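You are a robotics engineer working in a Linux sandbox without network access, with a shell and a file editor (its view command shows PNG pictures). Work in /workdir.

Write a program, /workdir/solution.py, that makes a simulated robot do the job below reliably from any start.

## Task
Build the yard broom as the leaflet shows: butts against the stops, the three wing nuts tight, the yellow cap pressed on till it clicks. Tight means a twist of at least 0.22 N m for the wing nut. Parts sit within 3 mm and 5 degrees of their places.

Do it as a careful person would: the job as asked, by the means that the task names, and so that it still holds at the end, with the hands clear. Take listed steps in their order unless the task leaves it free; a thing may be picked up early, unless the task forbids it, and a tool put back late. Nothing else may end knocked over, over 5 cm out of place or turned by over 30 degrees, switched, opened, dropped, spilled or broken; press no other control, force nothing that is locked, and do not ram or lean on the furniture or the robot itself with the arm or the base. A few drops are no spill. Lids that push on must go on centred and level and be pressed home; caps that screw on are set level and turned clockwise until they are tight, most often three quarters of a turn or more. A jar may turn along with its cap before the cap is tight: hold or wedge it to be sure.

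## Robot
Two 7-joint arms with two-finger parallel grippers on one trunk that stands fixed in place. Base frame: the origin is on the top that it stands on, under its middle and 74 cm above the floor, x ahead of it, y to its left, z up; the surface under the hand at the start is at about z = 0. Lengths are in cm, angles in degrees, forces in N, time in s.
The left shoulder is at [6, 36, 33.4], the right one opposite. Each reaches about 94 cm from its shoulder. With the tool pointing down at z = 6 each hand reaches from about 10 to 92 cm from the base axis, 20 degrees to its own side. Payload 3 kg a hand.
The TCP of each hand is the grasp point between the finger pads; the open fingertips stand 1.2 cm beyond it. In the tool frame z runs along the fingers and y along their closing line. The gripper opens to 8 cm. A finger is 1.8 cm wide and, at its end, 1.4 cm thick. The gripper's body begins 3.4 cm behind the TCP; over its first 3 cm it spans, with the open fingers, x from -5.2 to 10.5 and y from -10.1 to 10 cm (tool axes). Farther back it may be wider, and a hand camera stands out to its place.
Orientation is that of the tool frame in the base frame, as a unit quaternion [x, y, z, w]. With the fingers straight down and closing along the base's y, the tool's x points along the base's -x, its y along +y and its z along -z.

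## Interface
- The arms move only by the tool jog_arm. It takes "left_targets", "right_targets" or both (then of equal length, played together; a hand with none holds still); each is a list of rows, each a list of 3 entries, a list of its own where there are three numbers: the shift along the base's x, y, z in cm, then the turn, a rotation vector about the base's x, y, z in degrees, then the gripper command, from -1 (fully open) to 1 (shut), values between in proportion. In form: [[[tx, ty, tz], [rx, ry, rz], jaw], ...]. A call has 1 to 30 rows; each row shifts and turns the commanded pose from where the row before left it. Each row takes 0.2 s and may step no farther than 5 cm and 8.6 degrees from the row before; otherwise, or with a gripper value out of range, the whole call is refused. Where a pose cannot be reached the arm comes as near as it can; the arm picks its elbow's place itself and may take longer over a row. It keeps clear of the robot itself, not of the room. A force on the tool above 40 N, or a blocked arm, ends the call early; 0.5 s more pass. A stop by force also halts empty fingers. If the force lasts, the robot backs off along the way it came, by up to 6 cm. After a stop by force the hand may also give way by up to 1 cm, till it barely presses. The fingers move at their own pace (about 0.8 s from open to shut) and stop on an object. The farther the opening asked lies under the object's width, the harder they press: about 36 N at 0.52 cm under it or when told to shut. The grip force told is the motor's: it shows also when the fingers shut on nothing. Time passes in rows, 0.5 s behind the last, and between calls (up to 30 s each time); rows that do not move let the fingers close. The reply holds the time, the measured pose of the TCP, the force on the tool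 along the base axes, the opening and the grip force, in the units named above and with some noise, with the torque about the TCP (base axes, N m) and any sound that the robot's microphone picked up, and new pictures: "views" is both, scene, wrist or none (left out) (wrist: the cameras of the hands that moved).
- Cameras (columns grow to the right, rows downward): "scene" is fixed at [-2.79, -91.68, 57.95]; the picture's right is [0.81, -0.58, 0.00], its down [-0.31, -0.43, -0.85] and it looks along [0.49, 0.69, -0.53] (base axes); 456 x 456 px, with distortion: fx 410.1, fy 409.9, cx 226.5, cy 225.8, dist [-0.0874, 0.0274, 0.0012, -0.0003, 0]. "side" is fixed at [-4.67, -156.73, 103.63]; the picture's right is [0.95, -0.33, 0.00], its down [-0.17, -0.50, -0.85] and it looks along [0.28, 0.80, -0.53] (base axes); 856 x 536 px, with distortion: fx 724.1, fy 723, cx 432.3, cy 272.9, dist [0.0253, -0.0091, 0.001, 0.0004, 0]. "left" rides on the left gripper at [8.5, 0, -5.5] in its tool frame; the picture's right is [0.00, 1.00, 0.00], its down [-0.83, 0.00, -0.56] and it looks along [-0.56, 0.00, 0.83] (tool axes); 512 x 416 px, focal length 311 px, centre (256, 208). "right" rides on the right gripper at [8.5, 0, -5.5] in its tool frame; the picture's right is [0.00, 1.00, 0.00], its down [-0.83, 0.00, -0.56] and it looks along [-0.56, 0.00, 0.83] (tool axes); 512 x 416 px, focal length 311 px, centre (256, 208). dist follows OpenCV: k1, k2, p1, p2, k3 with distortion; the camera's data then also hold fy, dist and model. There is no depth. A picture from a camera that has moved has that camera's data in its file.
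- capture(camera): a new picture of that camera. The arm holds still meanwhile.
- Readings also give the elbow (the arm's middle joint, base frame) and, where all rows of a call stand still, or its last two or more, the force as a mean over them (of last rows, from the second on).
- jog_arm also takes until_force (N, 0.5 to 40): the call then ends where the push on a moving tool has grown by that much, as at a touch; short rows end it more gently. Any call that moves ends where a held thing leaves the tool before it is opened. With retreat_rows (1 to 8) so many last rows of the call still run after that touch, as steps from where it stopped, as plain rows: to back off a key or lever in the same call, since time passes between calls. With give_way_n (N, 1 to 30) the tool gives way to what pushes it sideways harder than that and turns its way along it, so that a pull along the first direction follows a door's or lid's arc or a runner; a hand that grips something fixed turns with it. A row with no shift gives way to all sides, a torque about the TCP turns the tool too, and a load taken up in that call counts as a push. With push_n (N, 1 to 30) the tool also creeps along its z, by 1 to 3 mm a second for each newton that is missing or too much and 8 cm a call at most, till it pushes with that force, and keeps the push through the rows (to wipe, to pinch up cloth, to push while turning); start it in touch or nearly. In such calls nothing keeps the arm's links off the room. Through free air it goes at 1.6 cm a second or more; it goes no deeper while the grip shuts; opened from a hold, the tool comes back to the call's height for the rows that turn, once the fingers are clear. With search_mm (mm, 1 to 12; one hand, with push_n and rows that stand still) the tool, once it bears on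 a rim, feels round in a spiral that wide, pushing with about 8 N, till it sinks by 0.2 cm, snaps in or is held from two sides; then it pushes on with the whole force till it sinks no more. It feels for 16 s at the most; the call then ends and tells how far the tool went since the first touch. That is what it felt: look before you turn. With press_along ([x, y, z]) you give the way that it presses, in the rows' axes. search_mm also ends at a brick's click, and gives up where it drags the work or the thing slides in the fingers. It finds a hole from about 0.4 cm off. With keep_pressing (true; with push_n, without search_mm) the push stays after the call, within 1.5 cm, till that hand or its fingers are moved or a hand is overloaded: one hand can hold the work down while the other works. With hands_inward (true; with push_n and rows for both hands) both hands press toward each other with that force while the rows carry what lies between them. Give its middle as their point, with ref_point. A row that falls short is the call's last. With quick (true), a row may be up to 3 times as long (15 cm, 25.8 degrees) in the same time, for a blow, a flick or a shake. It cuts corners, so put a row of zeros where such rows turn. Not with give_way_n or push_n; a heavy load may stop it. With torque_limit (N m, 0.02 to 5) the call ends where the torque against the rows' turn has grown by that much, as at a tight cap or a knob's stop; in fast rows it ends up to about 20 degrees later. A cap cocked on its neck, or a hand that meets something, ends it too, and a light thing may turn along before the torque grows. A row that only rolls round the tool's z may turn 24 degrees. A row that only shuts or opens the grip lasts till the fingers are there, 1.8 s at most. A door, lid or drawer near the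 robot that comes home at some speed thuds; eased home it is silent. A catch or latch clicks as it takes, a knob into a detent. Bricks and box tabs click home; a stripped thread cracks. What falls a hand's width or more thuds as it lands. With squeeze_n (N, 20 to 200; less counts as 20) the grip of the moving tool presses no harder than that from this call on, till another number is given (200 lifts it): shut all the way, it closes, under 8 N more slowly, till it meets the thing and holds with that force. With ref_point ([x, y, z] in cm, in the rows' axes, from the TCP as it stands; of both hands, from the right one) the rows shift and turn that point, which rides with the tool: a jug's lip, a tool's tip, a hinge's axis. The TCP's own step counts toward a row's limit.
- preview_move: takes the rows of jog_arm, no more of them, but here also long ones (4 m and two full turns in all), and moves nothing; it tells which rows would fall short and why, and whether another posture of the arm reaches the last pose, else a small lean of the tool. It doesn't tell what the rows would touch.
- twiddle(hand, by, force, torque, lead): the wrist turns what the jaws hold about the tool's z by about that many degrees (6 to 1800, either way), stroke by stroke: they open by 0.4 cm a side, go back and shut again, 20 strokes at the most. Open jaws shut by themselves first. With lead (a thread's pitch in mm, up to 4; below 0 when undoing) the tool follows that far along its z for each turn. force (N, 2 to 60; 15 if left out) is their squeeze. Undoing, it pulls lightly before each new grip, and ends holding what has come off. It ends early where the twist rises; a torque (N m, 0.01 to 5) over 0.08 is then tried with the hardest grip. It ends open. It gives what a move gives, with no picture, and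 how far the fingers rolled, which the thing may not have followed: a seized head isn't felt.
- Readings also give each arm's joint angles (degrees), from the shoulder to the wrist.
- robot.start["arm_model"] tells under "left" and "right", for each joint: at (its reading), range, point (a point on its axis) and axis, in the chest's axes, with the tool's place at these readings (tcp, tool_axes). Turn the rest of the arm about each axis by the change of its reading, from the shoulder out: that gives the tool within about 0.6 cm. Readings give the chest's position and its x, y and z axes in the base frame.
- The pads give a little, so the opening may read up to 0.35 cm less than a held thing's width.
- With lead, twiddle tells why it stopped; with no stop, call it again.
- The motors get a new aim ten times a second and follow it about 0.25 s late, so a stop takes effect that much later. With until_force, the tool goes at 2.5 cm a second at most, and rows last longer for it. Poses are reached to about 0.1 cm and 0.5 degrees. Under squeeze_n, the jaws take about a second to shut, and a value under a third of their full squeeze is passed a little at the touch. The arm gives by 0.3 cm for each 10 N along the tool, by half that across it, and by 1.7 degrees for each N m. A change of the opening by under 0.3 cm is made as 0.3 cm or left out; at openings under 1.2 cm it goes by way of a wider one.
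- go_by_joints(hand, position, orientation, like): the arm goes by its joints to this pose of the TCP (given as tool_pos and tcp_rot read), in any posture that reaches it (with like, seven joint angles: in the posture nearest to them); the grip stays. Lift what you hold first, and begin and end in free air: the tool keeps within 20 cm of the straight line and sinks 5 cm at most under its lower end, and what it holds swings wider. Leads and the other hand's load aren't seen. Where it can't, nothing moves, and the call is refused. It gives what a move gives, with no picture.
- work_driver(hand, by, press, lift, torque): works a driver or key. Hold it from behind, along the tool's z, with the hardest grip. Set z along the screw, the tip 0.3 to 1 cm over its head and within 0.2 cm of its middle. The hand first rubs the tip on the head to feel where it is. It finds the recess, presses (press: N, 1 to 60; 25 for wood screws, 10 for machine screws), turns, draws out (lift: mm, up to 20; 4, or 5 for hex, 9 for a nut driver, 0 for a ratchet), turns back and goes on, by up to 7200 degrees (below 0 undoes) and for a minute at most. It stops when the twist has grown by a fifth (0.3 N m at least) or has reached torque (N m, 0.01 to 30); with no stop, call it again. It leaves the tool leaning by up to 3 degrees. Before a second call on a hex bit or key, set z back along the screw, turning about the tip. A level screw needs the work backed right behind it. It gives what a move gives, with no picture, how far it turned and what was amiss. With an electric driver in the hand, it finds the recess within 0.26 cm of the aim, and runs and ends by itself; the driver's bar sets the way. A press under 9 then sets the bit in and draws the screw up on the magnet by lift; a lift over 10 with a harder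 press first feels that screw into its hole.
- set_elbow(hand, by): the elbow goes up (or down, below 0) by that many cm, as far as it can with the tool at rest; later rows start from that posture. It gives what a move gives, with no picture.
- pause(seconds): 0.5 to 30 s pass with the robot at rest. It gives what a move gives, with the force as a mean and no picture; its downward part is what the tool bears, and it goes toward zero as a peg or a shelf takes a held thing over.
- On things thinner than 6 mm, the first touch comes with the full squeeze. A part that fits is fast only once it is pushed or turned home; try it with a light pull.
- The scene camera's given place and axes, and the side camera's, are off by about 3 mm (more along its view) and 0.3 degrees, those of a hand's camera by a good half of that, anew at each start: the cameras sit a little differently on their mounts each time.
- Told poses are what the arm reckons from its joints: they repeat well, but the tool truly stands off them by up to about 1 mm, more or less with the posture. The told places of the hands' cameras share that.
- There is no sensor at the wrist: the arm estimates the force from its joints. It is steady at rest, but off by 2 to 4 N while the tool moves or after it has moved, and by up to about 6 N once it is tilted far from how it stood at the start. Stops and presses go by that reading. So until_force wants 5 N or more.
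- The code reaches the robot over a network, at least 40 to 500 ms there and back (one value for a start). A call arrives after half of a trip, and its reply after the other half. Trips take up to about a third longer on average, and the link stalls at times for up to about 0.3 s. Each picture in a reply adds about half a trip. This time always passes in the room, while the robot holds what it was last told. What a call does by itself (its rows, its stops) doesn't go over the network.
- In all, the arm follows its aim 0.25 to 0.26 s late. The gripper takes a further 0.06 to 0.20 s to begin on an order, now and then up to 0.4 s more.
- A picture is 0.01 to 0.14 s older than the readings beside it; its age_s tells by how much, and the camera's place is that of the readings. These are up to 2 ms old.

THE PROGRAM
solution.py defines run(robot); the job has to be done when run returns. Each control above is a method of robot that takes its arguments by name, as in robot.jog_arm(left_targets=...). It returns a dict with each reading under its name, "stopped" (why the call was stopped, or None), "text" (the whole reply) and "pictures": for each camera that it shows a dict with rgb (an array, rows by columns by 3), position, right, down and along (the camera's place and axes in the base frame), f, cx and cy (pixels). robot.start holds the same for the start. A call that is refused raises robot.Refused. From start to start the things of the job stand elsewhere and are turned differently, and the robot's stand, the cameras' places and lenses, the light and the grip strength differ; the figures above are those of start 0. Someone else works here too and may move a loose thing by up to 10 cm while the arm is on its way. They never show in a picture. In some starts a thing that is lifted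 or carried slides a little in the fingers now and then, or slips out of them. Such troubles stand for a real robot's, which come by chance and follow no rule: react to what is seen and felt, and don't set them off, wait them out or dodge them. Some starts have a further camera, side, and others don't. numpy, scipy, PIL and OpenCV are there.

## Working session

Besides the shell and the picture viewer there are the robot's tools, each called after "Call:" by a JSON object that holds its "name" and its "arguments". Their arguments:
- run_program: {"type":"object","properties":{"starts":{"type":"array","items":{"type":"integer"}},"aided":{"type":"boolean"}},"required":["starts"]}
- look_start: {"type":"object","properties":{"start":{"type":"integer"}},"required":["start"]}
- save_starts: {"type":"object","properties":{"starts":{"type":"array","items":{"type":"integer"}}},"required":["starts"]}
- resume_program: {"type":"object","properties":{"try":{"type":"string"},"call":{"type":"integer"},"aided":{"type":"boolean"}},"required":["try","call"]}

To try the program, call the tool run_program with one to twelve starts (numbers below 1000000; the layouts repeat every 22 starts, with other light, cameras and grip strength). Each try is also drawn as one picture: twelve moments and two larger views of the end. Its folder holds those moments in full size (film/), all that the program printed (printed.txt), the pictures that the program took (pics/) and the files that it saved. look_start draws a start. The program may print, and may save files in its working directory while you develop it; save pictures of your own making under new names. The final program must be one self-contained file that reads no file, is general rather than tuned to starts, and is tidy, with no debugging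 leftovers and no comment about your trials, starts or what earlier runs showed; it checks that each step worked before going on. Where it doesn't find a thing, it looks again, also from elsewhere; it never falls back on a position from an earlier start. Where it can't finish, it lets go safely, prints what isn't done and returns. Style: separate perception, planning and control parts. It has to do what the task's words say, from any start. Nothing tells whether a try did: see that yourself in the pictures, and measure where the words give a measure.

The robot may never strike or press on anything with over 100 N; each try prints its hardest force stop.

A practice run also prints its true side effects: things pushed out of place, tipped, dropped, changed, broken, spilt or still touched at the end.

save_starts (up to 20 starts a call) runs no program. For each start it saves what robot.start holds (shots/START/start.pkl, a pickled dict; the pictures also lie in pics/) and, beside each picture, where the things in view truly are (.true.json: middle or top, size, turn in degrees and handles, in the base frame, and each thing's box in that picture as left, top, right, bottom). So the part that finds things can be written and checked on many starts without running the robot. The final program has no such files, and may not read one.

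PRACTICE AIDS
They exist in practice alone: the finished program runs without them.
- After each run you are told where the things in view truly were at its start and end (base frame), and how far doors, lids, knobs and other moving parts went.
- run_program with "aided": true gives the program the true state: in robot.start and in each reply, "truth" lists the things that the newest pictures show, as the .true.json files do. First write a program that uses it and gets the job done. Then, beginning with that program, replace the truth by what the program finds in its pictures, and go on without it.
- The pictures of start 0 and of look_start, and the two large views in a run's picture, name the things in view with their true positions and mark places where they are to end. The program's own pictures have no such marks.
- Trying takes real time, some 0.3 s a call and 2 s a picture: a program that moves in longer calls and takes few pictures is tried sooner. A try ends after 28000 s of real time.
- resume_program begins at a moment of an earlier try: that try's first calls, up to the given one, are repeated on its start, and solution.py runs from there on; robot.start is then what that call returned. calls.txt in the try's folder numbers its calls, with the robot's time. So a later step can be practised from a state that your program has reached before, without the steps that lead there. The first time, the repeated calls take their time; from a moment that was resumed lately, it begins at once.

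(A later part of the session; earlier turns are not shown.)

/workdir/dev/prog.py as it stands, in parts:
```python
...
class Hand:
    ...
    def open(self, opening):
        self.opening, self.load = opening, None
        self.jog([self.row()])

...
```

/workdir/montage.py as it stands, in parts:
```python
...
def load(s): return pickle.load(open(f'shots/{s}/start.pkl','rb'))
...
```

```bash
cd /workdir && cat src/p50_control.py src/p60_handle.py dev/hooks.py dev/e1.py dev/e2.py dev/tl.py dev/show.py build.py
```

```text
# ======================================================================================
# Control
# ======================================================================================

class Hand:
    """One arm with its gripper and its camera. It keeps the last readings and knows its load."""

    def __init__(self, robot, arm):
        self.robot, self.arm, self.side = robot, arm, arm.side
        self.camera = Camera()
        self.bias = np.zeros(3)
        self.opening = 8.0
        self.load, self.held = None, None
        self.read(robot.start)

    def read(self, reply):
        mine = {key[len(self.side) + 1:]: value for key, value in reply.items() if key.startswith(self.side)}
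        self.tool = Pose(mine["tool_pos"] + self.bias, Rotation.from_quat(mine["tcp_rot"]).as_matrix())
        self.width, self.force, self.moment = mine["width"], np.array(mine["wrist_force"]), np.array(mine["moment"])
        self.stopped, self.reply = reply["stopped"], reply
        if self.load:
            self.load.pose = self.tool @ self.held

    @property
    def stance(self):
        return self.arm.stance(self.tool)

    def rows(self, stances, step=4.5, angle=8.0):
        """The rows that lead from where the tool is through these stances."""
        path = [self.stance]
        for stance in stances:
            path.extend(between(path[-1], stance, step, angle))
        poses = [stance_pose(stance) for stance in path]
        return [self.row(b.p - a.p, turn_vector(b.R @ a.R.T)) for a, b in zip(poses, poses[1:])]

    def row(self, shift=(0, 0, 0), spin=(0, 0, 0)):
        return [[float(x) for x in shift], [float(x) for x in spin], float(np.clip(1 - self.opening / 4, -1, 1))]

    def jog(self, rows, **options):
        self.read(self.robot.jog_arm(**{self.side + "_targets": rows}, **options))

    def reaches(self, stances):
        """Ask the robot whether the arm gets through these stances."""
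        reply = self.robot.preview_move(**{self.side + "_targets": self.rows(stances, 40.0, 40.0)[:30]})
        return not reply.get(self.side + " hand would fall short")

    def move(self, *stances, step=4.5):
        """Go through free air."""
        rows = self.rows(stances, step)
        for first in range(0, len(rows), 30):
            aim = self.tool.p + np.sum([row[0] for row in rows[first:first + 30]], axis=0)
            self.jog(rows[first:first + 30])
            if self.stopped or np.linalg.norm(aim - self.tool.p) > 1.0:
                raise Trouble(f"the {self.side} arm was held up: {self.stopped or 'out of reach'}")

    def settle(self, stance, within=0.12):
        """Take out what is left of the way to a stance, in steps small enough not to overshoot."""
        goal = stance_pose(stance)
        for _ in range(6):
            shift, spin = goal.p - self.tool.p, turn_vector(goal.R @ self.tool.R.T)
            spin *= np.abs(spin) > np.array([8, 8, 4]) * within
            if np.linalg.norm(shift * (1, 1, 0.5)) < within and not spin.any():
                return
            self.jog([self.row(0.7 * shift, 0.7 * spin)])

    def feel(self, shift, force=6.0, step=0.3):
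        """Shift the tool slowly; tell whether something was met on the way."""
        count = int(np.clip(np.ceil(np.linalg.norm(shift) / step), 1, 30))
        self.jog([self.row(shift / count)] * count, until_force=force)
        return bool(self.stopped)

    def sink(self, height, force=6.0, step=0.3):
        return self.feel((height - self.tool.p[2]) * EZ, force, step)

    def open(self, opening):
        self.opening, self.load = opening, None
        self.jog([self.row()])

    def shut(self):
        self.opening = 0.0
        self.jog([self.row()])

    def hold(self, thing, held):
        self.load, self.held = thing, held
        thing.pose = self.tool @ held

    def picture(self):
        self.jog([self.row()], views="wrist")
        return self.reply["pictures"][self.side]

    def look(self):
        """Take a picture, and from now on count the tool's place as that picture does."""
        view = View(self.picture(), self.camera, self.width)
        self.bias += view.tool.p - self.tool.p
        self.read(self.reply)
        return view


class Handler:
    """Finds, takes, carries and sets down things with both hands, and checks each of these."""

    def __init__(self, robot):
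        start = robot.start
        arms = [Arm(side, start["arm_model"][side], start["chest position"]) for side in ("left", "right")]
        self.hands = [Hand(robot, arm) for arm in arms]
        self.shop = Workshop(arms)

    def hand(self, arm):
        return self.hands[self.shop.arms.index(arm)]

    def other(self, hand):
        return self.hands[1 - self.hands.index(hand)]

    def survey(self):
        """Look over the whole table from high up, with one hand after the other."""
        left, right = self.hands
        left_y, right_y = left.tool.p[1], right.tool.p[1]
        tour = [(left, 50, max(left_y, 25), 0, 0),
                (right, 58, right_y - 6, -25, 0), (right, 30, right_y - 6, -30, 0),
                (left, 40, max(left_y + 5, 36), -10, 0),
                (right, 30, right_y + 16, -30, 0), (right, 58, right_y + 16, -25, 0),
                (right, 45, min(right_y, -25), -10, 0),
                (left, 60, left_y - 6, -25, 0), (left, 32, left_y - 6, -30, 0),
                (left, 36, left_y + 10, -30, 12), (left, 62, left_y + 10, -25, 12)]
        pictures = {hand: [] for hand in self.hands}
        for hand, x, y, pitch, roll in tour:
            hand.move(np.array([x, y, 36, 0, pitch, roll], float))
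            if pitch < -20:
                pictures[hand].append(hand.picture())
        for hand in self.hands:
            calibrate(hand.camera, pictures[hand], hand.width)
        return [View(picture, hand.camera, hand.width) for hand in self.hands for picture in pictures[hand]]

    def travel(self, hand, goal, then=()):
        """Bring a hand to a stance by a clear route, from which it can also go on through those of then."""
        load = moved(hand.held, balls(hand.load.kind.solids)) if hand.load else None
        idle = Thing(IDLE_HAND, self.other(hand).tool)
        obstacles = Obstacles([idle] + [thing for thing in self.shop.parts + self.shop.fixtures if thing is not hand.load])
        for route in itertools.islice(self.shop.routes(hand.arm, hand.stance, goal, hand.opening, load, obstacles), 8):
            if hand.reaches([*route, *then]):
                hand.move(*route, step=3.5 if hand.load else 4.8)
                return
        raise Trouble(f"the {hand.side} hand has no clear way")

    def park(self, hand):
        stance = self.shop.parking_stance(hand.arm)
        if np.linalg.norm(hand.tool.p - stance[:3]) > 2.0:
            self.travel(hand, stance)

    def bring(self, hand, goal, then=()):
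        self.park(self.other(hand))
        self.travel(hand, goal, then)

    def look(self, hand):
        """A view in which the load is left out of account."""
        view = hand.look()
        for solid in hand.load.kind.solids if hand.load else ():
            view.hide(hand.load.pose(corners(solid)))
        return view

    def refit(self, thing, views, slack=ON_TABLE, reaches=(14, 9, 6, 4, 3, 2, 1.5)):
        """Correct a thing's pose from close views; tell whether it is still there."""
        middle = Pose(thing.pose(middle_of(thing.kind)))
        fit = fit_pose(thing.kind.shape, thing.pose, views, slack, reaches, middle)
        log('refit', thing.kind.name, fp(thing.pose), '->', fp(fit.pose), round(fit.share, 2), fit.seen)
        if fit.share > 0.45:
            thing.pose = fit.pose
        return fit.share > 0.45

    def take(self, thing, arm, grasp):
        hand = self.hand(arm)
        hand.opening = grasp.opening
        goal = arm.stance(thing.pose @ grasp.tool)
        self.bring(hand, backed(goal, HOVER, grasp.peek), [backed(goal, HOVER), goal])
        if not self.refit(thing, [hand.look()]):
            raise Trouble(f"the {thing.kind.name} is not where it was")
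        goal = arm.stance(thing.pose @ grasp.tool)
        hand.move(backed(goal, HOVER), backed(goal, 3.0))
        hand.settle(backed(goal, 3.0))
        along = stance_axes(goal)[:, 2]
        if hand.feel(along * (goal[2] - hand.tool.p[2]) / along[2], 8.0, 0.5):
            raise Trouble(f"the fingers met something over the {thing.kind.name}")
        hand.shut()
        log('width', hand.width, 'expected', grasp.width)
        if not -0.5 < hand.width - grasp.width < 0.3:
            raise Trouble(f"the fingers missed the {thing.kind.name}")
        off = (hand.tool.inv() @ thing.pose @ grasp.tool).p
        hand.hold(thing, grasp.tool.inv().shifted(off * (1, 0, 1)))
        hand.seen = self.see_load(hand) if thing.kind is BUNDLE else hand.held
        hand.move(raised(goal, HOVER), step=2.5)
        return hand

    def see_load(self, hand):
        """How the load sits in the fingers, by the hand's camera."""
        view = hand.look()
        slack = (0.5, 0.05, 0.15, 0.3, 1.0 if hand.load.kind is BUNDLE else 3.0, 0.5)
        fit = fit_pose(hand.load.kind.shape, hand.load.pose, [view], slack, (20, 14, 9, 6, 4, 3, 2, 1.5), hand.tool)
        held = hand.tool.inv() @ fit.pose
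        change = held @ hand.held.inv()
        log('in hand', hand.load.kind.name, change.p, turn_vector(change.R), round(fit.share, 2), fit.seen)
        if fit.share < 0.3:
            raise Trouble(f"the {hand.load.kind.name} is not in the fingers as it was taken")
        return held

    def check_load(self, hand):
        seen = self.see_load(hand)
        hand.hold(hand.load, seen @ hand.seen.inv() @ hand.held)
        hand.seen = seen

    def look_down(self, point, height, hand=None):
        """A view from straight over a point, by this hand or else by the one that gets there more easily."""
        eye = np.r_[point[:2], height]
        for hand in [hand] if hand else sorted(self.hands, key=lambda h: abs(np.linalg.norm(eye - h.arm.shoulder) - 48)):
            for stance in self.shop.viewpoints(hand.arm, eye, hand.stance)[:3]:
                try:
                    self.bring(hand, stance)
                    return self.look(hand)
                except Trouble:
                    continue
        raise Trouble("no hand can look there")

    def set_down(self, hand, target, opening):
        """Let the load go on the table at this pose, and see where it came to rest."""
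        thing, goal = hand.load, hand.arm.stance(target @ hand.held.inv())
        self.bring(hand, raised(goal, HOVER), [goal])
        self.check_load(hand)
        goal = hand.arm.stance(target @ hand.held.inv())
        hand.move(raised(goal, 1.5))
        hand.sink(goal[2])
        hand.open(opening)
        thing.pose = thing.kind.rest(thing.pose)
        hand.move(backed(hand.stance, HOVER))
        if not self.refit(thing, [hand.look()]):
            raise Trouble(f"the {thing.kind.name} did not stay where it was put")

    def stow(self, thing, suits=None):
        """Move a thing out of the way, to where it can be taken again or to a pose that suits."""
        suits = suits or (lambda pose: self.shop.picks(thing, pose))
        way = next(self.shop.parkings(thing, suits), None)
        if way is None:
            raise Trouble(f"the {thing.kind.name} cannot be moved")
        log('stow', thing.kind.name, way.arm.side, way.arm.stance(thing.pose @ way.grasp.tool), way.arm.stance(way.target @ way.grasp.tool), fp(way.target))
        self.set_down(self.take(thing, way.arm, way.grasp), way.target, way.grasp.opening)

    def prepare(self, thing, targets):
        """A way to bring a thing to one of these places; if need be, it or what blocks it is moved first."""
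        shop = self.shop
        for _ in range(5):
            ways = shop.deliveries(thing, thing.pose, targets)
            if ways:
                return ways[0]
            if shop.picks(thing, thing.pose):
                self.stow(thing, lambda pose: shop.deliveries(thing, pose, targets))
            elif shop.blockers(thing):
                self.stow(shop.blockers(thing)[0])
            else:
                break
        raise Trouble(f"the {thing.kind.name} cannot be taken")


# ---------------- dev hooks (not in the final program) ----------------
import sys, pickle, time, os, traceback
np.set_printoptions(precision=2, suppress=True, linewidth=220)
_log = open('log.txt', 'w', buffering=1)
_out = sys.stdout
def log(*a): print(*a, file=_log)
def fp(p): return f'({p.p[0]:.2f},{p.p[1]:.2f},{p.p[2]:.2f} y{p.yaw:.1f} t{np.degrees(np.arcsin(np.clip(p.R[2,0],-1,1))):.1f},{np.degrees(np.arcsin(np.clip(p.R[2,1],-1,1))):.1f})'
def swivel(r, h):
    sh = np.array([6, 36 if h == 'left' else -36, 33.4]); z = Rotation.from_quat(r[h + '_tcp_rot']).as_matrix()[:, 2]
    hub = np.array(r[h + '_tool_pos']) - 20.7 * z - sh
    return float(np.cross(EZ, unit(hub * (1, 1, 0))) @ (np.array(r[h + '_elbow']) - sh))
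class Spy:
    def __init__(s, robot, n0=0): s.r = robot; s.n = n0; s.start = robot.start; s.Refused = robot.Refused
    def __getattr__(s, name):
        f = getattr(s.r, name)
        def call(**kw):
            r = f(**kw); s.n += 1; s.last = r
            hs = [h for h in ('left', 'right') if h + '_targets' in kw or kw.get('hand') == h]
            opts = {k: v for k, v in kw.items() if not k.endswith('_targets')}
            if name == 'preview_move':
                short = [r.get(h + ' hand would fall short') for h in hs]
                if any(short): log(f'  #{s.n} preview', hs, str(short)[:160])
                return r
            t = ''
            for h in hs:
                q = Rotation.from_matrix(Rotation.from_quat(r[h + '_tcp_rot']).as_matrix() * (-1, 1, -1)).as_euler('ZYX', degrees=True) * (1, -1, 1)
                t += f" {h[0].upper()}{len(kw.get(h + '_targets', []))} {np.array(r[h + '_tool_pos'])} {np.round(q, 1)} F{np.array(r[h + '_wrist_force'])} Mz{r[h + '_moment'][2]} w{r[h + '_width']} e{swivel(r, h):.0f}"
            extra = {k: v for k, v in r.items() if not k.startswith(('left', 'right', 'chest')) and k not in ('text', 'clock', 'pictures', 'stopped', 'truth')}
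            log(f"  #{s.n} {r['clock']:.1f}{'' if name == 'jog_arm' else ' ' + name}{t}", opts or '', r['stopped'] or '', extra or '')
            return r
        return call
_views = []
_look = Hand.look
def _spy_look(self):
    v = _look(self); v.n = self.robot.n
    P = dict(self.reply['pictures'][self.side]); P['rgb'] = np.asarray(P['rgb'], np.uint8)
    P.update(hand=self.side, width=self.width, offset=(self.camera.offset.p, self.camera.offset.R), gains=self.camera.gains, truth=self.reply.get('truth'))
    if SAVE_VIEWS: pickle.dump(P, open(f'v{v.n:04d}.pkl', 'wb'))
    return v
SAVE_VIEWS = True
Hand.look = _spy_look
KINDS = {k.name: k for k in list(globals().values()) if isinstance(k, Kind)}
class _P(pickle.Pickler):
    def persistent_id(s, o):
        if isinstance(o, Kind): return ('kind', o.name)
        if isinstance(o, Spy): return ('robot',)
        if isinstance(o, type) and o.__name__ in globals() and globals()[o.__name__] is o and o.__module__ == Pose.__module__: return ('class', o.__name__)
def save_state(job, name):
    rep = {h: h.reply for h in job.hands}
    for h in job.hands: h.reply = None
    _P(open(f'ck_{name}.pkl', 'wb')).dump(job)
    for h in job.hands: h.reply = rep[h]
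    log(f'== checkpoint {name} at call {job.hands[0].robot.n}')
    open('ck.txt', 'a').write(f'{name} {job.hands[0].robot.n}\n')
def load_state(robot, run, name):
    n = [int(l.split()[1]) for l in open(f'/workdir/runs/{run}/ck.txt') if l.split()[0] == name][-1]
    spy = Spy(robot, n)
    class U(pickle.Unpickler):
        def persistent_load(s, pid): return KINDS[pid[1]] if pid[0] == 'kind' else spy if pid[0] == 'robot' else globals()[pid[1]]
    job = U(open(f'/workdir/runs/{run}/ck_{name}.pkl', 'rb')).load()
    for h in job.hands: h.read(robot.start)
    return job
def stock(job):
    V=job.survey(); w=job.shop
    for k in (SHELL,COVER,BUNDLE,HANDLE,GRIP,CAP,BAR): w.parts+=[Thing(k,p) for p in k.find(V)]
    w.fixtures+=[Thing(TRAY,find_trays(V)[0]),Thing(LEAFLET,find_leaflets(V)[0]@Pose(R=turn(-LEAFLET_LEAN*EY)))]
    wy=find_wall(V,w.one(COVER).pose.p[1]+5); w.fixtures.append(Thing(WALL,Pose.flat(0,wy,0,90)))
    w.arms[0].least_stretch=29 if wy<62 else 20.8
    w.fixtures+=[Thing(STAND,Pose(p*(1,1,0))) for p in find_stands(V) if p[1]<w.one(BUNDLE).pose.p[1]]
    for t in w.parts+w.fixtures: log(t.kind.name,fp(t.pose))
    return V
def run(robot):
    job=Handler(Spy(robot)); w=job.shop
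    try:
        stock(job); save_state(job,'survey')
        w.site=Pose.flat(35,7,0,90)
        h=w.one(HANDLE)
        way=next(w.parkings(h,w.picks(h,h.pose))); log('park',fp(way.target))
        hand=job.take(h,way.arm,way.grasp); job.set_down(hand,way.target,way.grasp.opening)
        save_state(job,'handle')
        s=w.one(SHELL)
        way=w.deliveries(s,s.pose,[w.site])[0]
        hand=job.take(s,way.arm,way.grasp); job.set_down(hand,way.target,way.grasp.opening)
        save_state(job,'shell')
    except Exception: traceback.print_exc(file=_log); traceback.print_exc()
def lay(job,b,k,gap=0.1):
    w=job.shop; sh=w.one(SHELL)
    way=job.prepare(b,[sh.pose@slot(k).shifted(1.8*EZ)]); hand=job.take(b,way.arm,way.grasp)
    def at(g): return hand.arm.stance(sh.pose@slot(k)@Pose((g,0,0.95),turn(-3*EY))@hand.held.inv())
    job.bring(hand,raised(at(0.8),5))
    job.check_load(hand)
    hand.move(raised(at(0.8),1.5))
    log('touch',hand.sink(at(0.8)[2],6,0.5))
    hand.move(at(0.35)); hand.move(at(gap)); log('goal',at(gap))
    hand.open(hand.width+0.9); b.pose=sh.pose@slot(k); b.fitted=True; b.k=k
    hand.move(raised(hand.stance,5))
    v=job.look_down(sh.pose((-2.5,0,0)),22,hand); job.refit(sh,[v])
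    for x in w.all(BUNDLE):
        if x.fitted:
            x.pose=sh.pose@slot(x.k); f=fit_pose(bundle_shape,x.pose,[v],(0.5,0.3,0.05,0,0.2,1),(9,6,4,3,2,1.5))
            log('SEAT',x.k,fp((sh.pose@slot(x.k)).inv()@f.pose),round(f.share,2))
def run(robot):
    KINDS['stand']=OTHER_WORK
    job=load_state(robot,'012_start2','b2'); w=job.shop
    w.one(OTHER_WORK).pose=Pose((0,-42,0)); w.site=w.one(SHELL).pose
    try:
        w.parts.append(Thing(NUT,lying_nut((53.5,5.5,0.7),160)))
        job.stow(w.one(GRIP)); save_state(job,'grip')
        B=sorted(w.loose(BUNDLE),key=lambda b:b.pose.p[0])
        for i,k in ((1,1),(0,0)):
            lay(job,B[i],k)
            save_state(job,f'b{k}')
    except Exception: traceback.print_exc(file=_log); traceback.print_exc()
import sys; sys.path.insert(0,'/workdir/dev')
from prog import *
import prog, pickle, glob, time
from vis import L, mont
np.set_printoptions(precision=3,suppress=True,linewidth=200)
def draw(view,items,sc=1,box=None,gain=1.0):
    im=np.clip(view.rgb*gain,0,255).astype(np.uint8)
    im[view.clear==0]//=2
    if sc!=1: im=cv2.resize(im,None,fx=sc,fy=sc,interpolation=cv2.INTER_CUBIC)
    for k,(shape,pose) in enumerate(items):
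        pts=gather(shape(pose.inv()(view.eye.p)))[0]
        for u,v in view.project(pose(pts)):
            if abs(u)<3000 and abs(v)<3000:
                if sc>1: cv2.circle(im,(int((u+.5)*sc),int((v+.5)*sc)),1,[(255,0,0),(0,255,0),(255,0,255)][k%3],-1)
                elif 0<=u<511 and 0<=v<415: im[int(v+.5),int(u+.5)]=[(255,0,0),(0,255,0),(255,0,255)][k%3]
    if box is not None:
        b=[max(int(x*sc),0) for x in box]; im=im[b[1]:b[3],b[0]:b[2]]
    return im
def around(view,p,r): 
    u,v=view.project(p); u=np.clip(u,r,512-r); v=np.clip(v,r,416-r); return (u-r,v-r,u+r,v+r)
def survey_views(run):
    Ps=[L(run,f'sv{k}') for k in range(8)]; cams={h:Camera() for h in('left','right')}
    for h in cams: calibrate(cams[h],[P for P in Ps if P['hand']==h],8.0)
    return [View(P,cams[P['hand']],8.0) for P in Ps]
RUNS=[f'005_start{s}' for s in (1,2,3,6,7,10,12,16)]
f=lambda p:f'({p.p[0]:.2f},{p.p[1]:.2f},{p.p[2]:.2f} y{p.yaw:.1f} t{np.degrees(np.arcsin(p.R[2,0])):.1f},{np.degrees(np.arcsin(np.clip(p.R[2,1],-1,1))):.1f})'
_c={}
def closeup(name,run='004_start0'):
    P=L(run,name); h=P['hand']
    if (run,h) not in _c:
        c=Camera(); calibrate(c,[pickle.load(open(f'/workdir/shots/{run.split("start")[1]}/start.pkl','rb'))['pictures'][h]],8.0); _c[run,h]=c
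    return View(P,_c[run,h],P['width'])
def V(run,n):
    run=glob.glob(f'/workdir/runs/{run}*')[0]; P=pickle.load(open(f'{run}/v{n:04d}.pkl','rb'))
    c=Camera(); c.offset=Pose(*P['offset']); c.gains=P['gains']; v=View(P,c,P['width']); v.truth=P.get('truth'); return v
def raw(v,gain=1.0): return np.clip(v.rgb*gain,0,255).astype(np.uint8)
import sys; sys.path.insert(0,'/workdir/dev')
from tl import *
ims=[]
for n in sys.argv[2:]:
    im=raw(V(sys.argv[1],int(n))).copy(); cv2.putText(im,n,(5,20),0,0.7,(255,255,0),2); ims.append(im)
mont(ims,min(len(ims),3 if len(ims)!=4 else 2))
import glob,sys
parts=sorted(glob.glob('/workdir/src/p*.py'))
code=''.join(open(p).read() for p in parts)
open('/workdir/dev/prog.py','w').write(code)
if len(sys.argv)>1:
    extra='' if sys.argv[1]=='final' else open('/workdir/dev/hooks.py').read()+''.join(open(f'/workdir/dev/{a}').read() for a in sys.argv[1:] if a!='dbg')
    open('/workdir/solution.py','w').write(code+extra)
```

```bash
cd /workdir && ls start0/pics shots/2 shots/2/pics runs/014_start2 | head -80; cat dev/vis.py; cat truths.py; python3 -c "
import json;d=json.load(open('shots/0/pics/000_side.true.json'));print(json.dumps(d)[:3500])"
```

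```text
runs/014_start2:
calls.txt
ck.txt
ck_b1.pkl
ck_grip.pkl
film
film.png
log.txt
pics
printed.txt
solution.py
v0204.pkl
v0211.pkl
v0216.pkl
v0221.pkl
v0225.pkl
v0229.pkl
v0238.pkl

shots/2:
pics
start.pkl

shots/2/pics:
000_left.json
000_left.png
000_left.true.json
000_right.json
000_right.png
000_right.true.json
000_scene.json
000_scene.png
000_scene.true.json
000_side.json
000_side.png
000_side.true.json

start0/pics:
000_left.json
000_left.png
000_right.json
000_right.png
000_scene.json
000_scene.png
000_side.json
000_side.png
import pickle, numpy as np, cv2
np.set_printoptions(precision=3,suppress=True,linewidth=200)
def L(run,name): return pickle.load(open(f'/workdir/runs/{run}/{name}.pkl','rb'))
def mont(ims, cols, out='/workdir/tmp/m.png',scale=1):
    if scale!=1: ims=[cv2.resize(i,None,fx=scale,fy=scale,interpolation=cv2.INTER_CUBIC if scale>1 else cv2.INTER_AREA) for i in ims]
    h=max(i.shape[0] for i in ims); w=max(i.shape[1] for i in ims)
    rows=(len(ims)+cols-1)//cols
    M=np.zeros((rows*h,cols*w,3),np.uint8)
    for k,i in enumerate(ims):
        r,c=divmod(k,cols); M[r*h:r*h+i.shape[0],c*w:c*w+i.shape[1]]=i
    cv2.imwrite(out,M[...,::-1])
from scipy.spatial.transform import Rotation as Rot
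def cam(P,corr=None):
    C=np.stack([P['right'],P['down'],P['along']],1); u,_,vt=np.linalg.svd(C); C=u@vt; p=np.array(P['position'],float)
    if corr is not None:
        p=p+C@corr[:3]; C=C@Rot.from_rotvec(np.radians(corr[3:6])).as_matrix()
    return C,p
def proj(P,X,corr=None):
    C,p=cam(P,corr); q=(np.asarray(X)-p)@C
    return q[...,:2]/q[...,2:]*P['f']+[P['cx'],P['cy']]
def ortho(P,o,ex,ey,xr,yr,res,corr=None,grid=1,gain=1):
    xs=np.arange(xr[0],xr[1],res); ys=np.arange(yr[1],yr[0],-res)
    X=np.array(o)+xs[None,:,None]*np.array(ex)+ys[:,None,None]*np.array(ey)
    uv=proj(P,X,corr).astype(np.float32)
    im=cv2.remap(P['rgb'],uv[...,0],uv[...,1],cv2.INTER_CUBIC)
    im=np.clip(im*float(gain),0,255).astype(np.uint8)
    if grid:
        for x in np.arange(np.ceil(xr[0]/grid)*grid,xr[1],grid):
            u=int(round((x-xr[0])/res))
            cv2.putText(im,f'{x:g}',(u-5,10),0,0.35,(255,255,0),1)
            for y in np.arange(np.ceil(yr[0]/grid)*grid,yr[1],grid):
                v=int(round((yr[1]-y)/res)); im[max(v-1,0):v+1,max(u-1,0):u+1]=(255,0,0)
        for y in np.arange(np.ceil(yr[0]/grid)*grid,yr[1],grid):
            v=int(round((yr[1]-y)/res)); cv2.putText(im,f'{y:g}',(0,v+4),0,0.35,(255,255,0),1)
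    return im
def ax(yaw):
    a=np.radians(yaw); return np.array([np.cos(a),np.sin(a),0]),np.array([-np.sin(a),np.cos(a),0])
import json,glob,sys
def things(s):
    T={}
    for f in glob.glob(f'shots/{s}/pics/*.true.json'):
        for t in json.load(open(f))['things']:
            T[(t['name'],tuple(t['centre']))]=t
    return T
if __name__=='__main__':
    rows={}
    for s in range(24):
        for (n,c),t in sorted(things(s).items()):
            rows.setdefault(n,{}).setdefault(s,[]).append((c,t['yaw'],t['tilt']))
            rows[n]['meta']=(t['size'],t['foot_top_z'],[k for k in t if k not in('name','centre','size','yaw','tilt','foot_top_z','box')])
    for n,r in rows.items():
        print('==',n,r.pop('meta'))
        for s,v in r.items():
            print('  ',s,' '.join(f'({c[0]},{c[1]},{c[2]} y{y:.0f} t{t})' for c,y,t in v))
{"time_s": 0.0, "things": [{"name": "grooved broom shell", "centre": [31.6, 7.3, 2.4], "size": [14.8, 24.0, 4.8], "yaw": 165.0, "tilt": 0, "foot_top_z": [0.0, 4.8], "box": [334, 234, 392, 293]}, {"name": "broom bundle", "centre": [18.3, -41.6, 1.2], "size": [3.0, 3.0, 35.0], "yaw": -89.0, "tilt": 89, "foot_top_z": [-0.6, 3.0], "box": [336, 341, 389, 451]}, {"name": "broom bundle", "centre": [25.6, -41.7, 1.2], "size": [3.0, 3.0, 35.0], "yaw": -86.0, "tilt": 89, "foot_top_z": [-0.6, 3.0], "box": [363, 336, 430, 442]}, {"name": "broom bundle", "centre": [31.6, -39.5, 1.2], "size": [3.0, 3.0, 35.0], "yaw": -90.0, "tilt": 89, "foot_top_z": [-0.6, 3.0], "box": [389, 324, 449, 427]}, {"name": "broom bundle", "centre": [36.2, -40.4, 1.2], "size": [3.0, 3.0, 35.0], "yaw": -90.0, "tilt": 89, "foot_top_z": [-0.6, 3.0], "box": [409, 323, 472, 426]}, {"name": "broom bundle", "centre": [41.2, -41.0, 1.2], "size": [3.0, 3.0, 35.0], "yaw": -90.0, "tilt":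 89, "foot_top_z": [-0.6, 3.0], "box": [430, 320, 493, 422]}, {"name": "broom bundle", "centre": [46.0, -41.0, 1.2], "size": [3.0, 3.0, 35.0], "yaw": -90.0, "tilt": 89, "foot_top_z": [-0.6, 3.0], "box": [449, 316, 519, 414]}, {"name": "broom bundle", "centre": [50.8, -41.0, 1.2], "size": [3.0, 3.0, 35.0], "yaw": -90.0, "tilt": 89, "foot_top_z": [-0.6, 3.0], "box": [467, 313, 540, 411]}, {"name": "broom bundle", "centre": [56.5, -34.4, 1.2], "size": [3.0, 3.0, 35.0], "yaw": -90.0, "tilt": 89, "foot_top_z": [-0.6, 3.0], "box": [479, 294, 551, 385]}, {"name": "broom handle", "centre": [38.5, -13.5, 1.2], "size": [2.4, 2.4, 33.0], "yaw": -180.0, "tilt": 90, "foot_top_z": [0.0, 2.4], "box": [344, 286, 473, 319]}, {"name": "handle grip", "centre": [45.6, -19.1, 5.5], "size": [2.9, 2.9, 11.0], "yaw": -115.0, "tilt": 0, "foot_top_z": [0.0, 11.0], "box": [438, 271, 451, 316]}, {"name": "clamp bar", "centre": [57.2, 4.3, 2.2], "size": [2.6, 23.6, 0.3], "yaw": 3.0, "tilt": 0, "foot_top_z": [2.0, 2.3], "box": [435, 231, 478, 275]}, {"name": "broom head cover", "centre": [64.5, 36.4, 1.1], "size": [14.8, 24.0, 2.2], "yaw": 19.0, "tilt": 0, "foot_top_z": [0.0, 2.2], "box": [400, 190, 467, 226]}, {"name": "washer", "centre": [51.0, 15.5, 1.8], "size": [2.0, 2.0, 0.2], "yaw": 93.0, "tilt": 0, "foot_top_z": [1.7, 1.9], "box": [418, 235, 425, 240]}, {"name": "washer", "centre": [51.3, 10.5, 1.8], "size": [2.0, 2.0, 0.2], "yaw": 93.0, "tilt": 0, "foot_top_z": [1.7, 1.9], "box": [424, 244, 431, 248]}, {"name": "washer", "centre": [51.6, 5.5, 1.8], "size": [2.0, 2.0, 0.2], "yaw": 93.0, "tilt": 0, "foot_top_z": [1.7, 1.9], "box": [431, 252, 439, 257]}]}
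```

View /workdir/start0/pics/000_side.png

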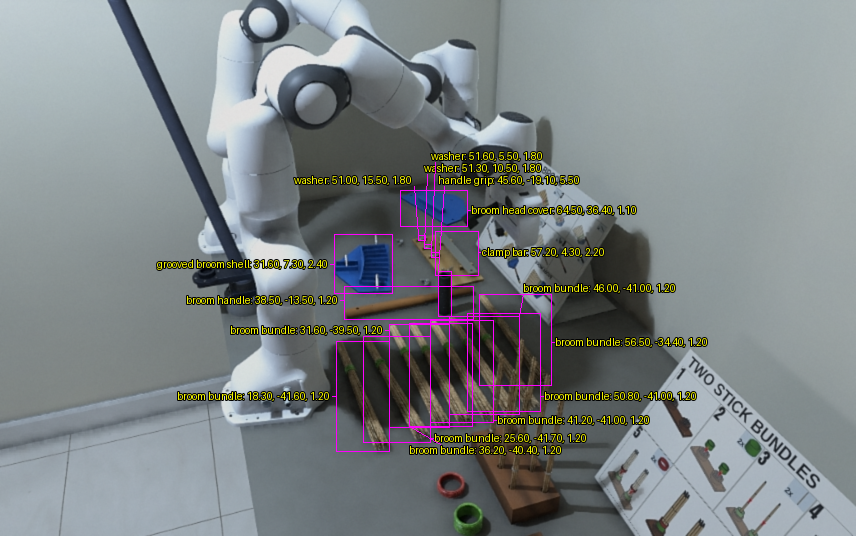

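View /workdir/runs/014_start2/film.png

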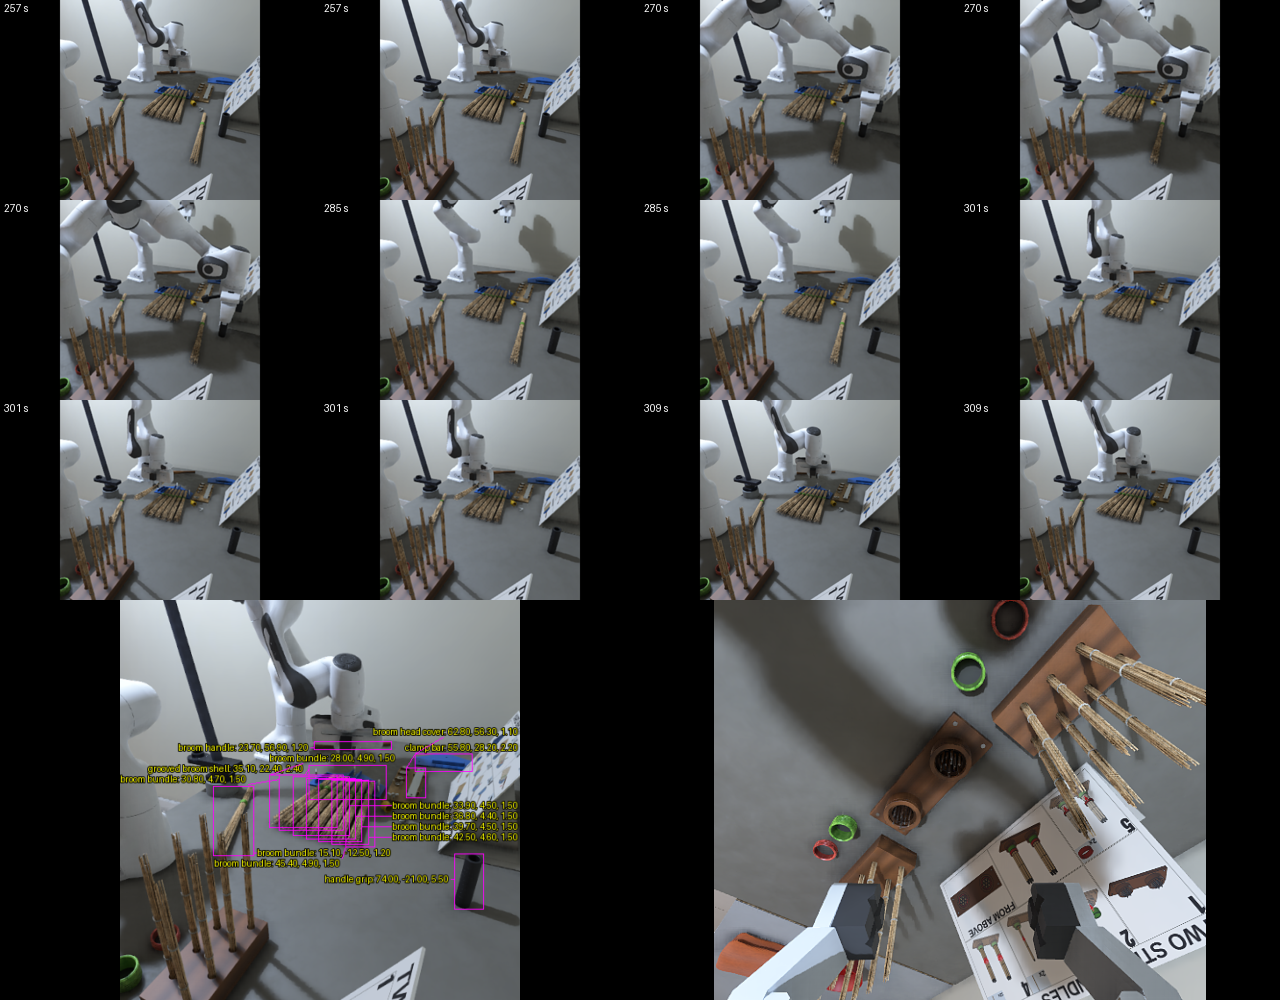

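```bash
cd /workdir && cat runs/014_start2/log.txt | cut -c1-220 | tail -60; tail -5 runs/014_start2/calls.txt | cut -c1-200
```

```text
  #208 272.8 R3 [ 69.28 -12.19  16.55] [-0.1  0.1 -0.2] F[ 2.1 -0.6 -0.5] Mz0.03 w3.05 e10   
  #210 274.6 R5 [ 74.   -21.02  17.34] [ 0.  -0.1  0.1] F[1.  0.9 0.8] Mz-0.01 w3.05 e10   
  #211 275.3 R1 [ 74.   -21.    17.35] [ 0.  -0.1  0.1] F[0.9 1.  0.5] Mz-0.03 w3.05 e10 {'views': 'wrist'}  
in hand grip [ 0.2   0.01 -0.1 ] [ 0.01 -1.25  0.  ] 0.95 55
  #212 276.5 R2 [ 74.18 -21.04  11.61] [ 0.3 -1.3  0. ] F[1.9 1.2 0.4] Mz0.14 w3.05 e10   
  #213 278.0 R5 [ 74.21 -21.    10.23] [ 0.3 -1.3  0.1] F[0.4 0.5 2.5] Mz0.06 w3.05 e10 {'until_force': 6.0}  
  #214 279.0 R1 [ 74.19 -20.99  10.19] [ 0.3 -1.3  0.1] F[ 0.3 -0.3  2.3] Mz-0.02 w5.05 e10   
  #215 280.1 R2 [ 74.34 -20.96  17.17] [ 0.3 -1.3  0. ] F[ 0.6 -1.1 -0.3] Mz0.06 w5.05 e10   
  #216 280.8 R1 [ 74.36 -21.01  17.18] [ 0.3 -1.3  0.1] F[ 0.4 -1.4 -0.6] Mz0.06 w5.05 e10 {'views': 'wrist'}  
refit grip (74.01,-21.01,0.00 y0.0 t90.0,0.0) -> (73.98,-21.05,0.00 y-0.0 t90.0,0.0) 0.79 72
== checkpoint grip at call 216
  #218 285.2 R18 [ 26.56 -60.42  42.02] [-50.1   0.2  -0.1] F[ 2.   1.8 -1.1] Mz0.04 w5.05 e-26   
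  #220 289.7 L18 [59.43 -3.92  8.62] [-85.4   1.   -0.3] F[-1.1 -0.2  0.5] Mz0.13 w3.29 e-13   
  #221 290.4 L1 [59.41 -3.92  8.61] [-85.3   1.1  -0.2] F[-1.  -0.4  0.8] Mz0.08 w3.29 e-13 {'views': 'wrist'}  
refit bundle (59.14,1.01,0.90 y-85.1 t1.0,0.0) -> (59.27,1.13,0.90 y-85.5 t1.0,0.0) 0.8 108
  #222 291.8 L3 [ 60.21 -12.29   4.7 ] [-85.8   0.9   0. ] F[-1.   0.1 -1.2] Mz-0.03 w3.29 e-10   
  #223 293.5 L6 [ 60.24 -12.41   1.84] [-85.8   1.1   0.2] F[-1.8  0.  -0.8] Mz0.1 w3.29 e-10 {'until_force': 8.0}  
  #224 294.7 L1 [ 60.26 -12.39   1.81] [-85.8   0.9   0. ] F[-2.2  0.5 -1.1] Mz0.08 w1.86 e-10   
width 1.86 expected 2.0
  #225 295.4 L1 [ 60.26 -12.39   1.81] [-85.8   0.9   0. ] F[-2.2  0.4 -1.1] Mz0.08 w1.86 e-10 {'views': 'wrist'}  
in hand bundle [ 0.07 -0.01 -0.03] [ 0.    0.08 -0.1 ] 0.72 46
  #226 296.6 L3 [ 60.15 -12.35   8.74] [-85.4   0.9   0.2] F[ 0.7  0.  -2.7] Mz0.07 w1.86 e-11   
  #228 299.8 L13 [28.2   8.14  8.81] [-95.6   2.8  -0. ] F[-1.6 -0.1 -0.4] Mz0.06 w1.86 e-4   
  #229 300.6 L1 [28.24  8.12  8.82] [-95.7   2.9   0.1] F[-1.5  0.  -0.3] Mz0.06 w1.86 e-5 {'views': 'wrist'}  
in hand bundle [ 0.01 -0.02 -0.  ] [ 0.01 -0.   -0.13] 0.72 46
  #230 301.5 L1 [28.25  8.2   5.36] [-95.7   3.1  -0.3] F[-0.2  1.5  0.8] Mz0.06 w1.86 e-9   
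  #231 302.6 L3 [28.27  8.16  3.91] [-95.7   3.1  -0.3] F[-0.5  1.3 -0.3] Mz0.17 w1.86 e-11 {'until_force': 6}  
touch False
  #232 303.4 L1 [28.25  8.67  3.84] [-95.5   2.8   0.1] F[-0.7  1.5 -0.8] Mz0.14 w1.86 e-11   
  #233 304.1 L1 [28.29  8.78  3.95] [-95.5   2.8   0.1] F[-0.4  1.8 -0.3] Mz0.06 w1.86 e-11   
goal [ 28.42   8.9    3.87 -95.65   2.92   0.  ]
  #234 305.6 L1 [28.28  8.78  3.95] [-95.5   2.8   0.1] F[-0.4  1.7  0.2] Mz0.08 w2.75 e-11   
  #235 306.7 L2 [28.24  8.77  8.87] [-95.5   2.8  -0. ] F[ 0.3  0.1 -1.1] Mz0.04 w2.75 e-4   
  #237 308.7 L6 [36.68 14.13 13.91] [-75.9 -20.   -0.2] F[-0.5  0.3 -1.2] Mz-0.06 w2.75 e-12   
  #238 309.4 L1 [36.67 14.12 13.9 ] [-75.9 -19.9  -0. ] F[-0.5  0.3 -1.3] Mz-0.06 w2.75 e-12 {'views': 'wrist'}  
refit shell (35.24,22.47,0.04 y90.3 t0.0,0.0) -> (35.29,22.53,0.04 y90.3 t0.0,0.0) 0.81 190
SEAT 1 (0.04,-0.04,-0.00 y0.7 t-0.0,0.0) 0.81
SEAT 2 (0.04,-0.09,-0.00 y0.2 t-0.0,0.0) 0.81
SEAT 6 (0.33,-0.08,0.00 y0.4 t0.0,-0.0) 0.81
SEAT 3 (0.09,-0.11,0.00 y1.1 t0.0,-0.0) 0.86
SEAT 7 (0.40,-0.02,0.00 y-0.2 t0.0,0.0) 0.9
SEAT 4 (0.10,0.04,0.00 y0.1 t0.0,-0.0) 0.81
SEAT 5 (0.25,0.03,0.00 y-0.0 t0.0,0.0) 0.8
== checkpoint b1 at call 238
Traceback (most recent call last):
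  File "solution.py", line 1571, in run
    lay(job,B[i],k)
    ~~~^^^^^^^^^^^^
  File "solution.py", line 1548, in lay
    way=job.prepare(b,[sh.pose@slot(k).shifted(1.8*EZ)]); hand=job.take(b,way.arm,way.grasp)
                                                               ~~~~~~~~^^^^^^^^^^^^^^^^^^^^^
  File "solution.py", line 1397, in take
    self.bring(hand, backed(goal, HOVER, grasp.peek), [backed(goal, HOVER), goal])
    ~~~~~~~~~~^^^^^^^^^^^^^^^^^^^^^^^^^^^^^^^^^^^^^^^^^^^^^^^^^^^^^^^^^^^^^^^^^^^^
  File "solution.py", line 1375, in bring
    self.travel(hand, goal, then)
    ~~~~~~~~~~~^^^^^^^^^^^^^^^^^^
  File "solution.py", line 1366, in travel
    raise Trouble(f"the {hand.side} hand has no clear way")
<run_path>.Trouble: the left hand has no clear way
234 305.6 s jog_arm
235 306.7 s jog_arm
236 306.8 s preview_move
237 308.7 s jog_arm
238 309.4 s jog_arm
```

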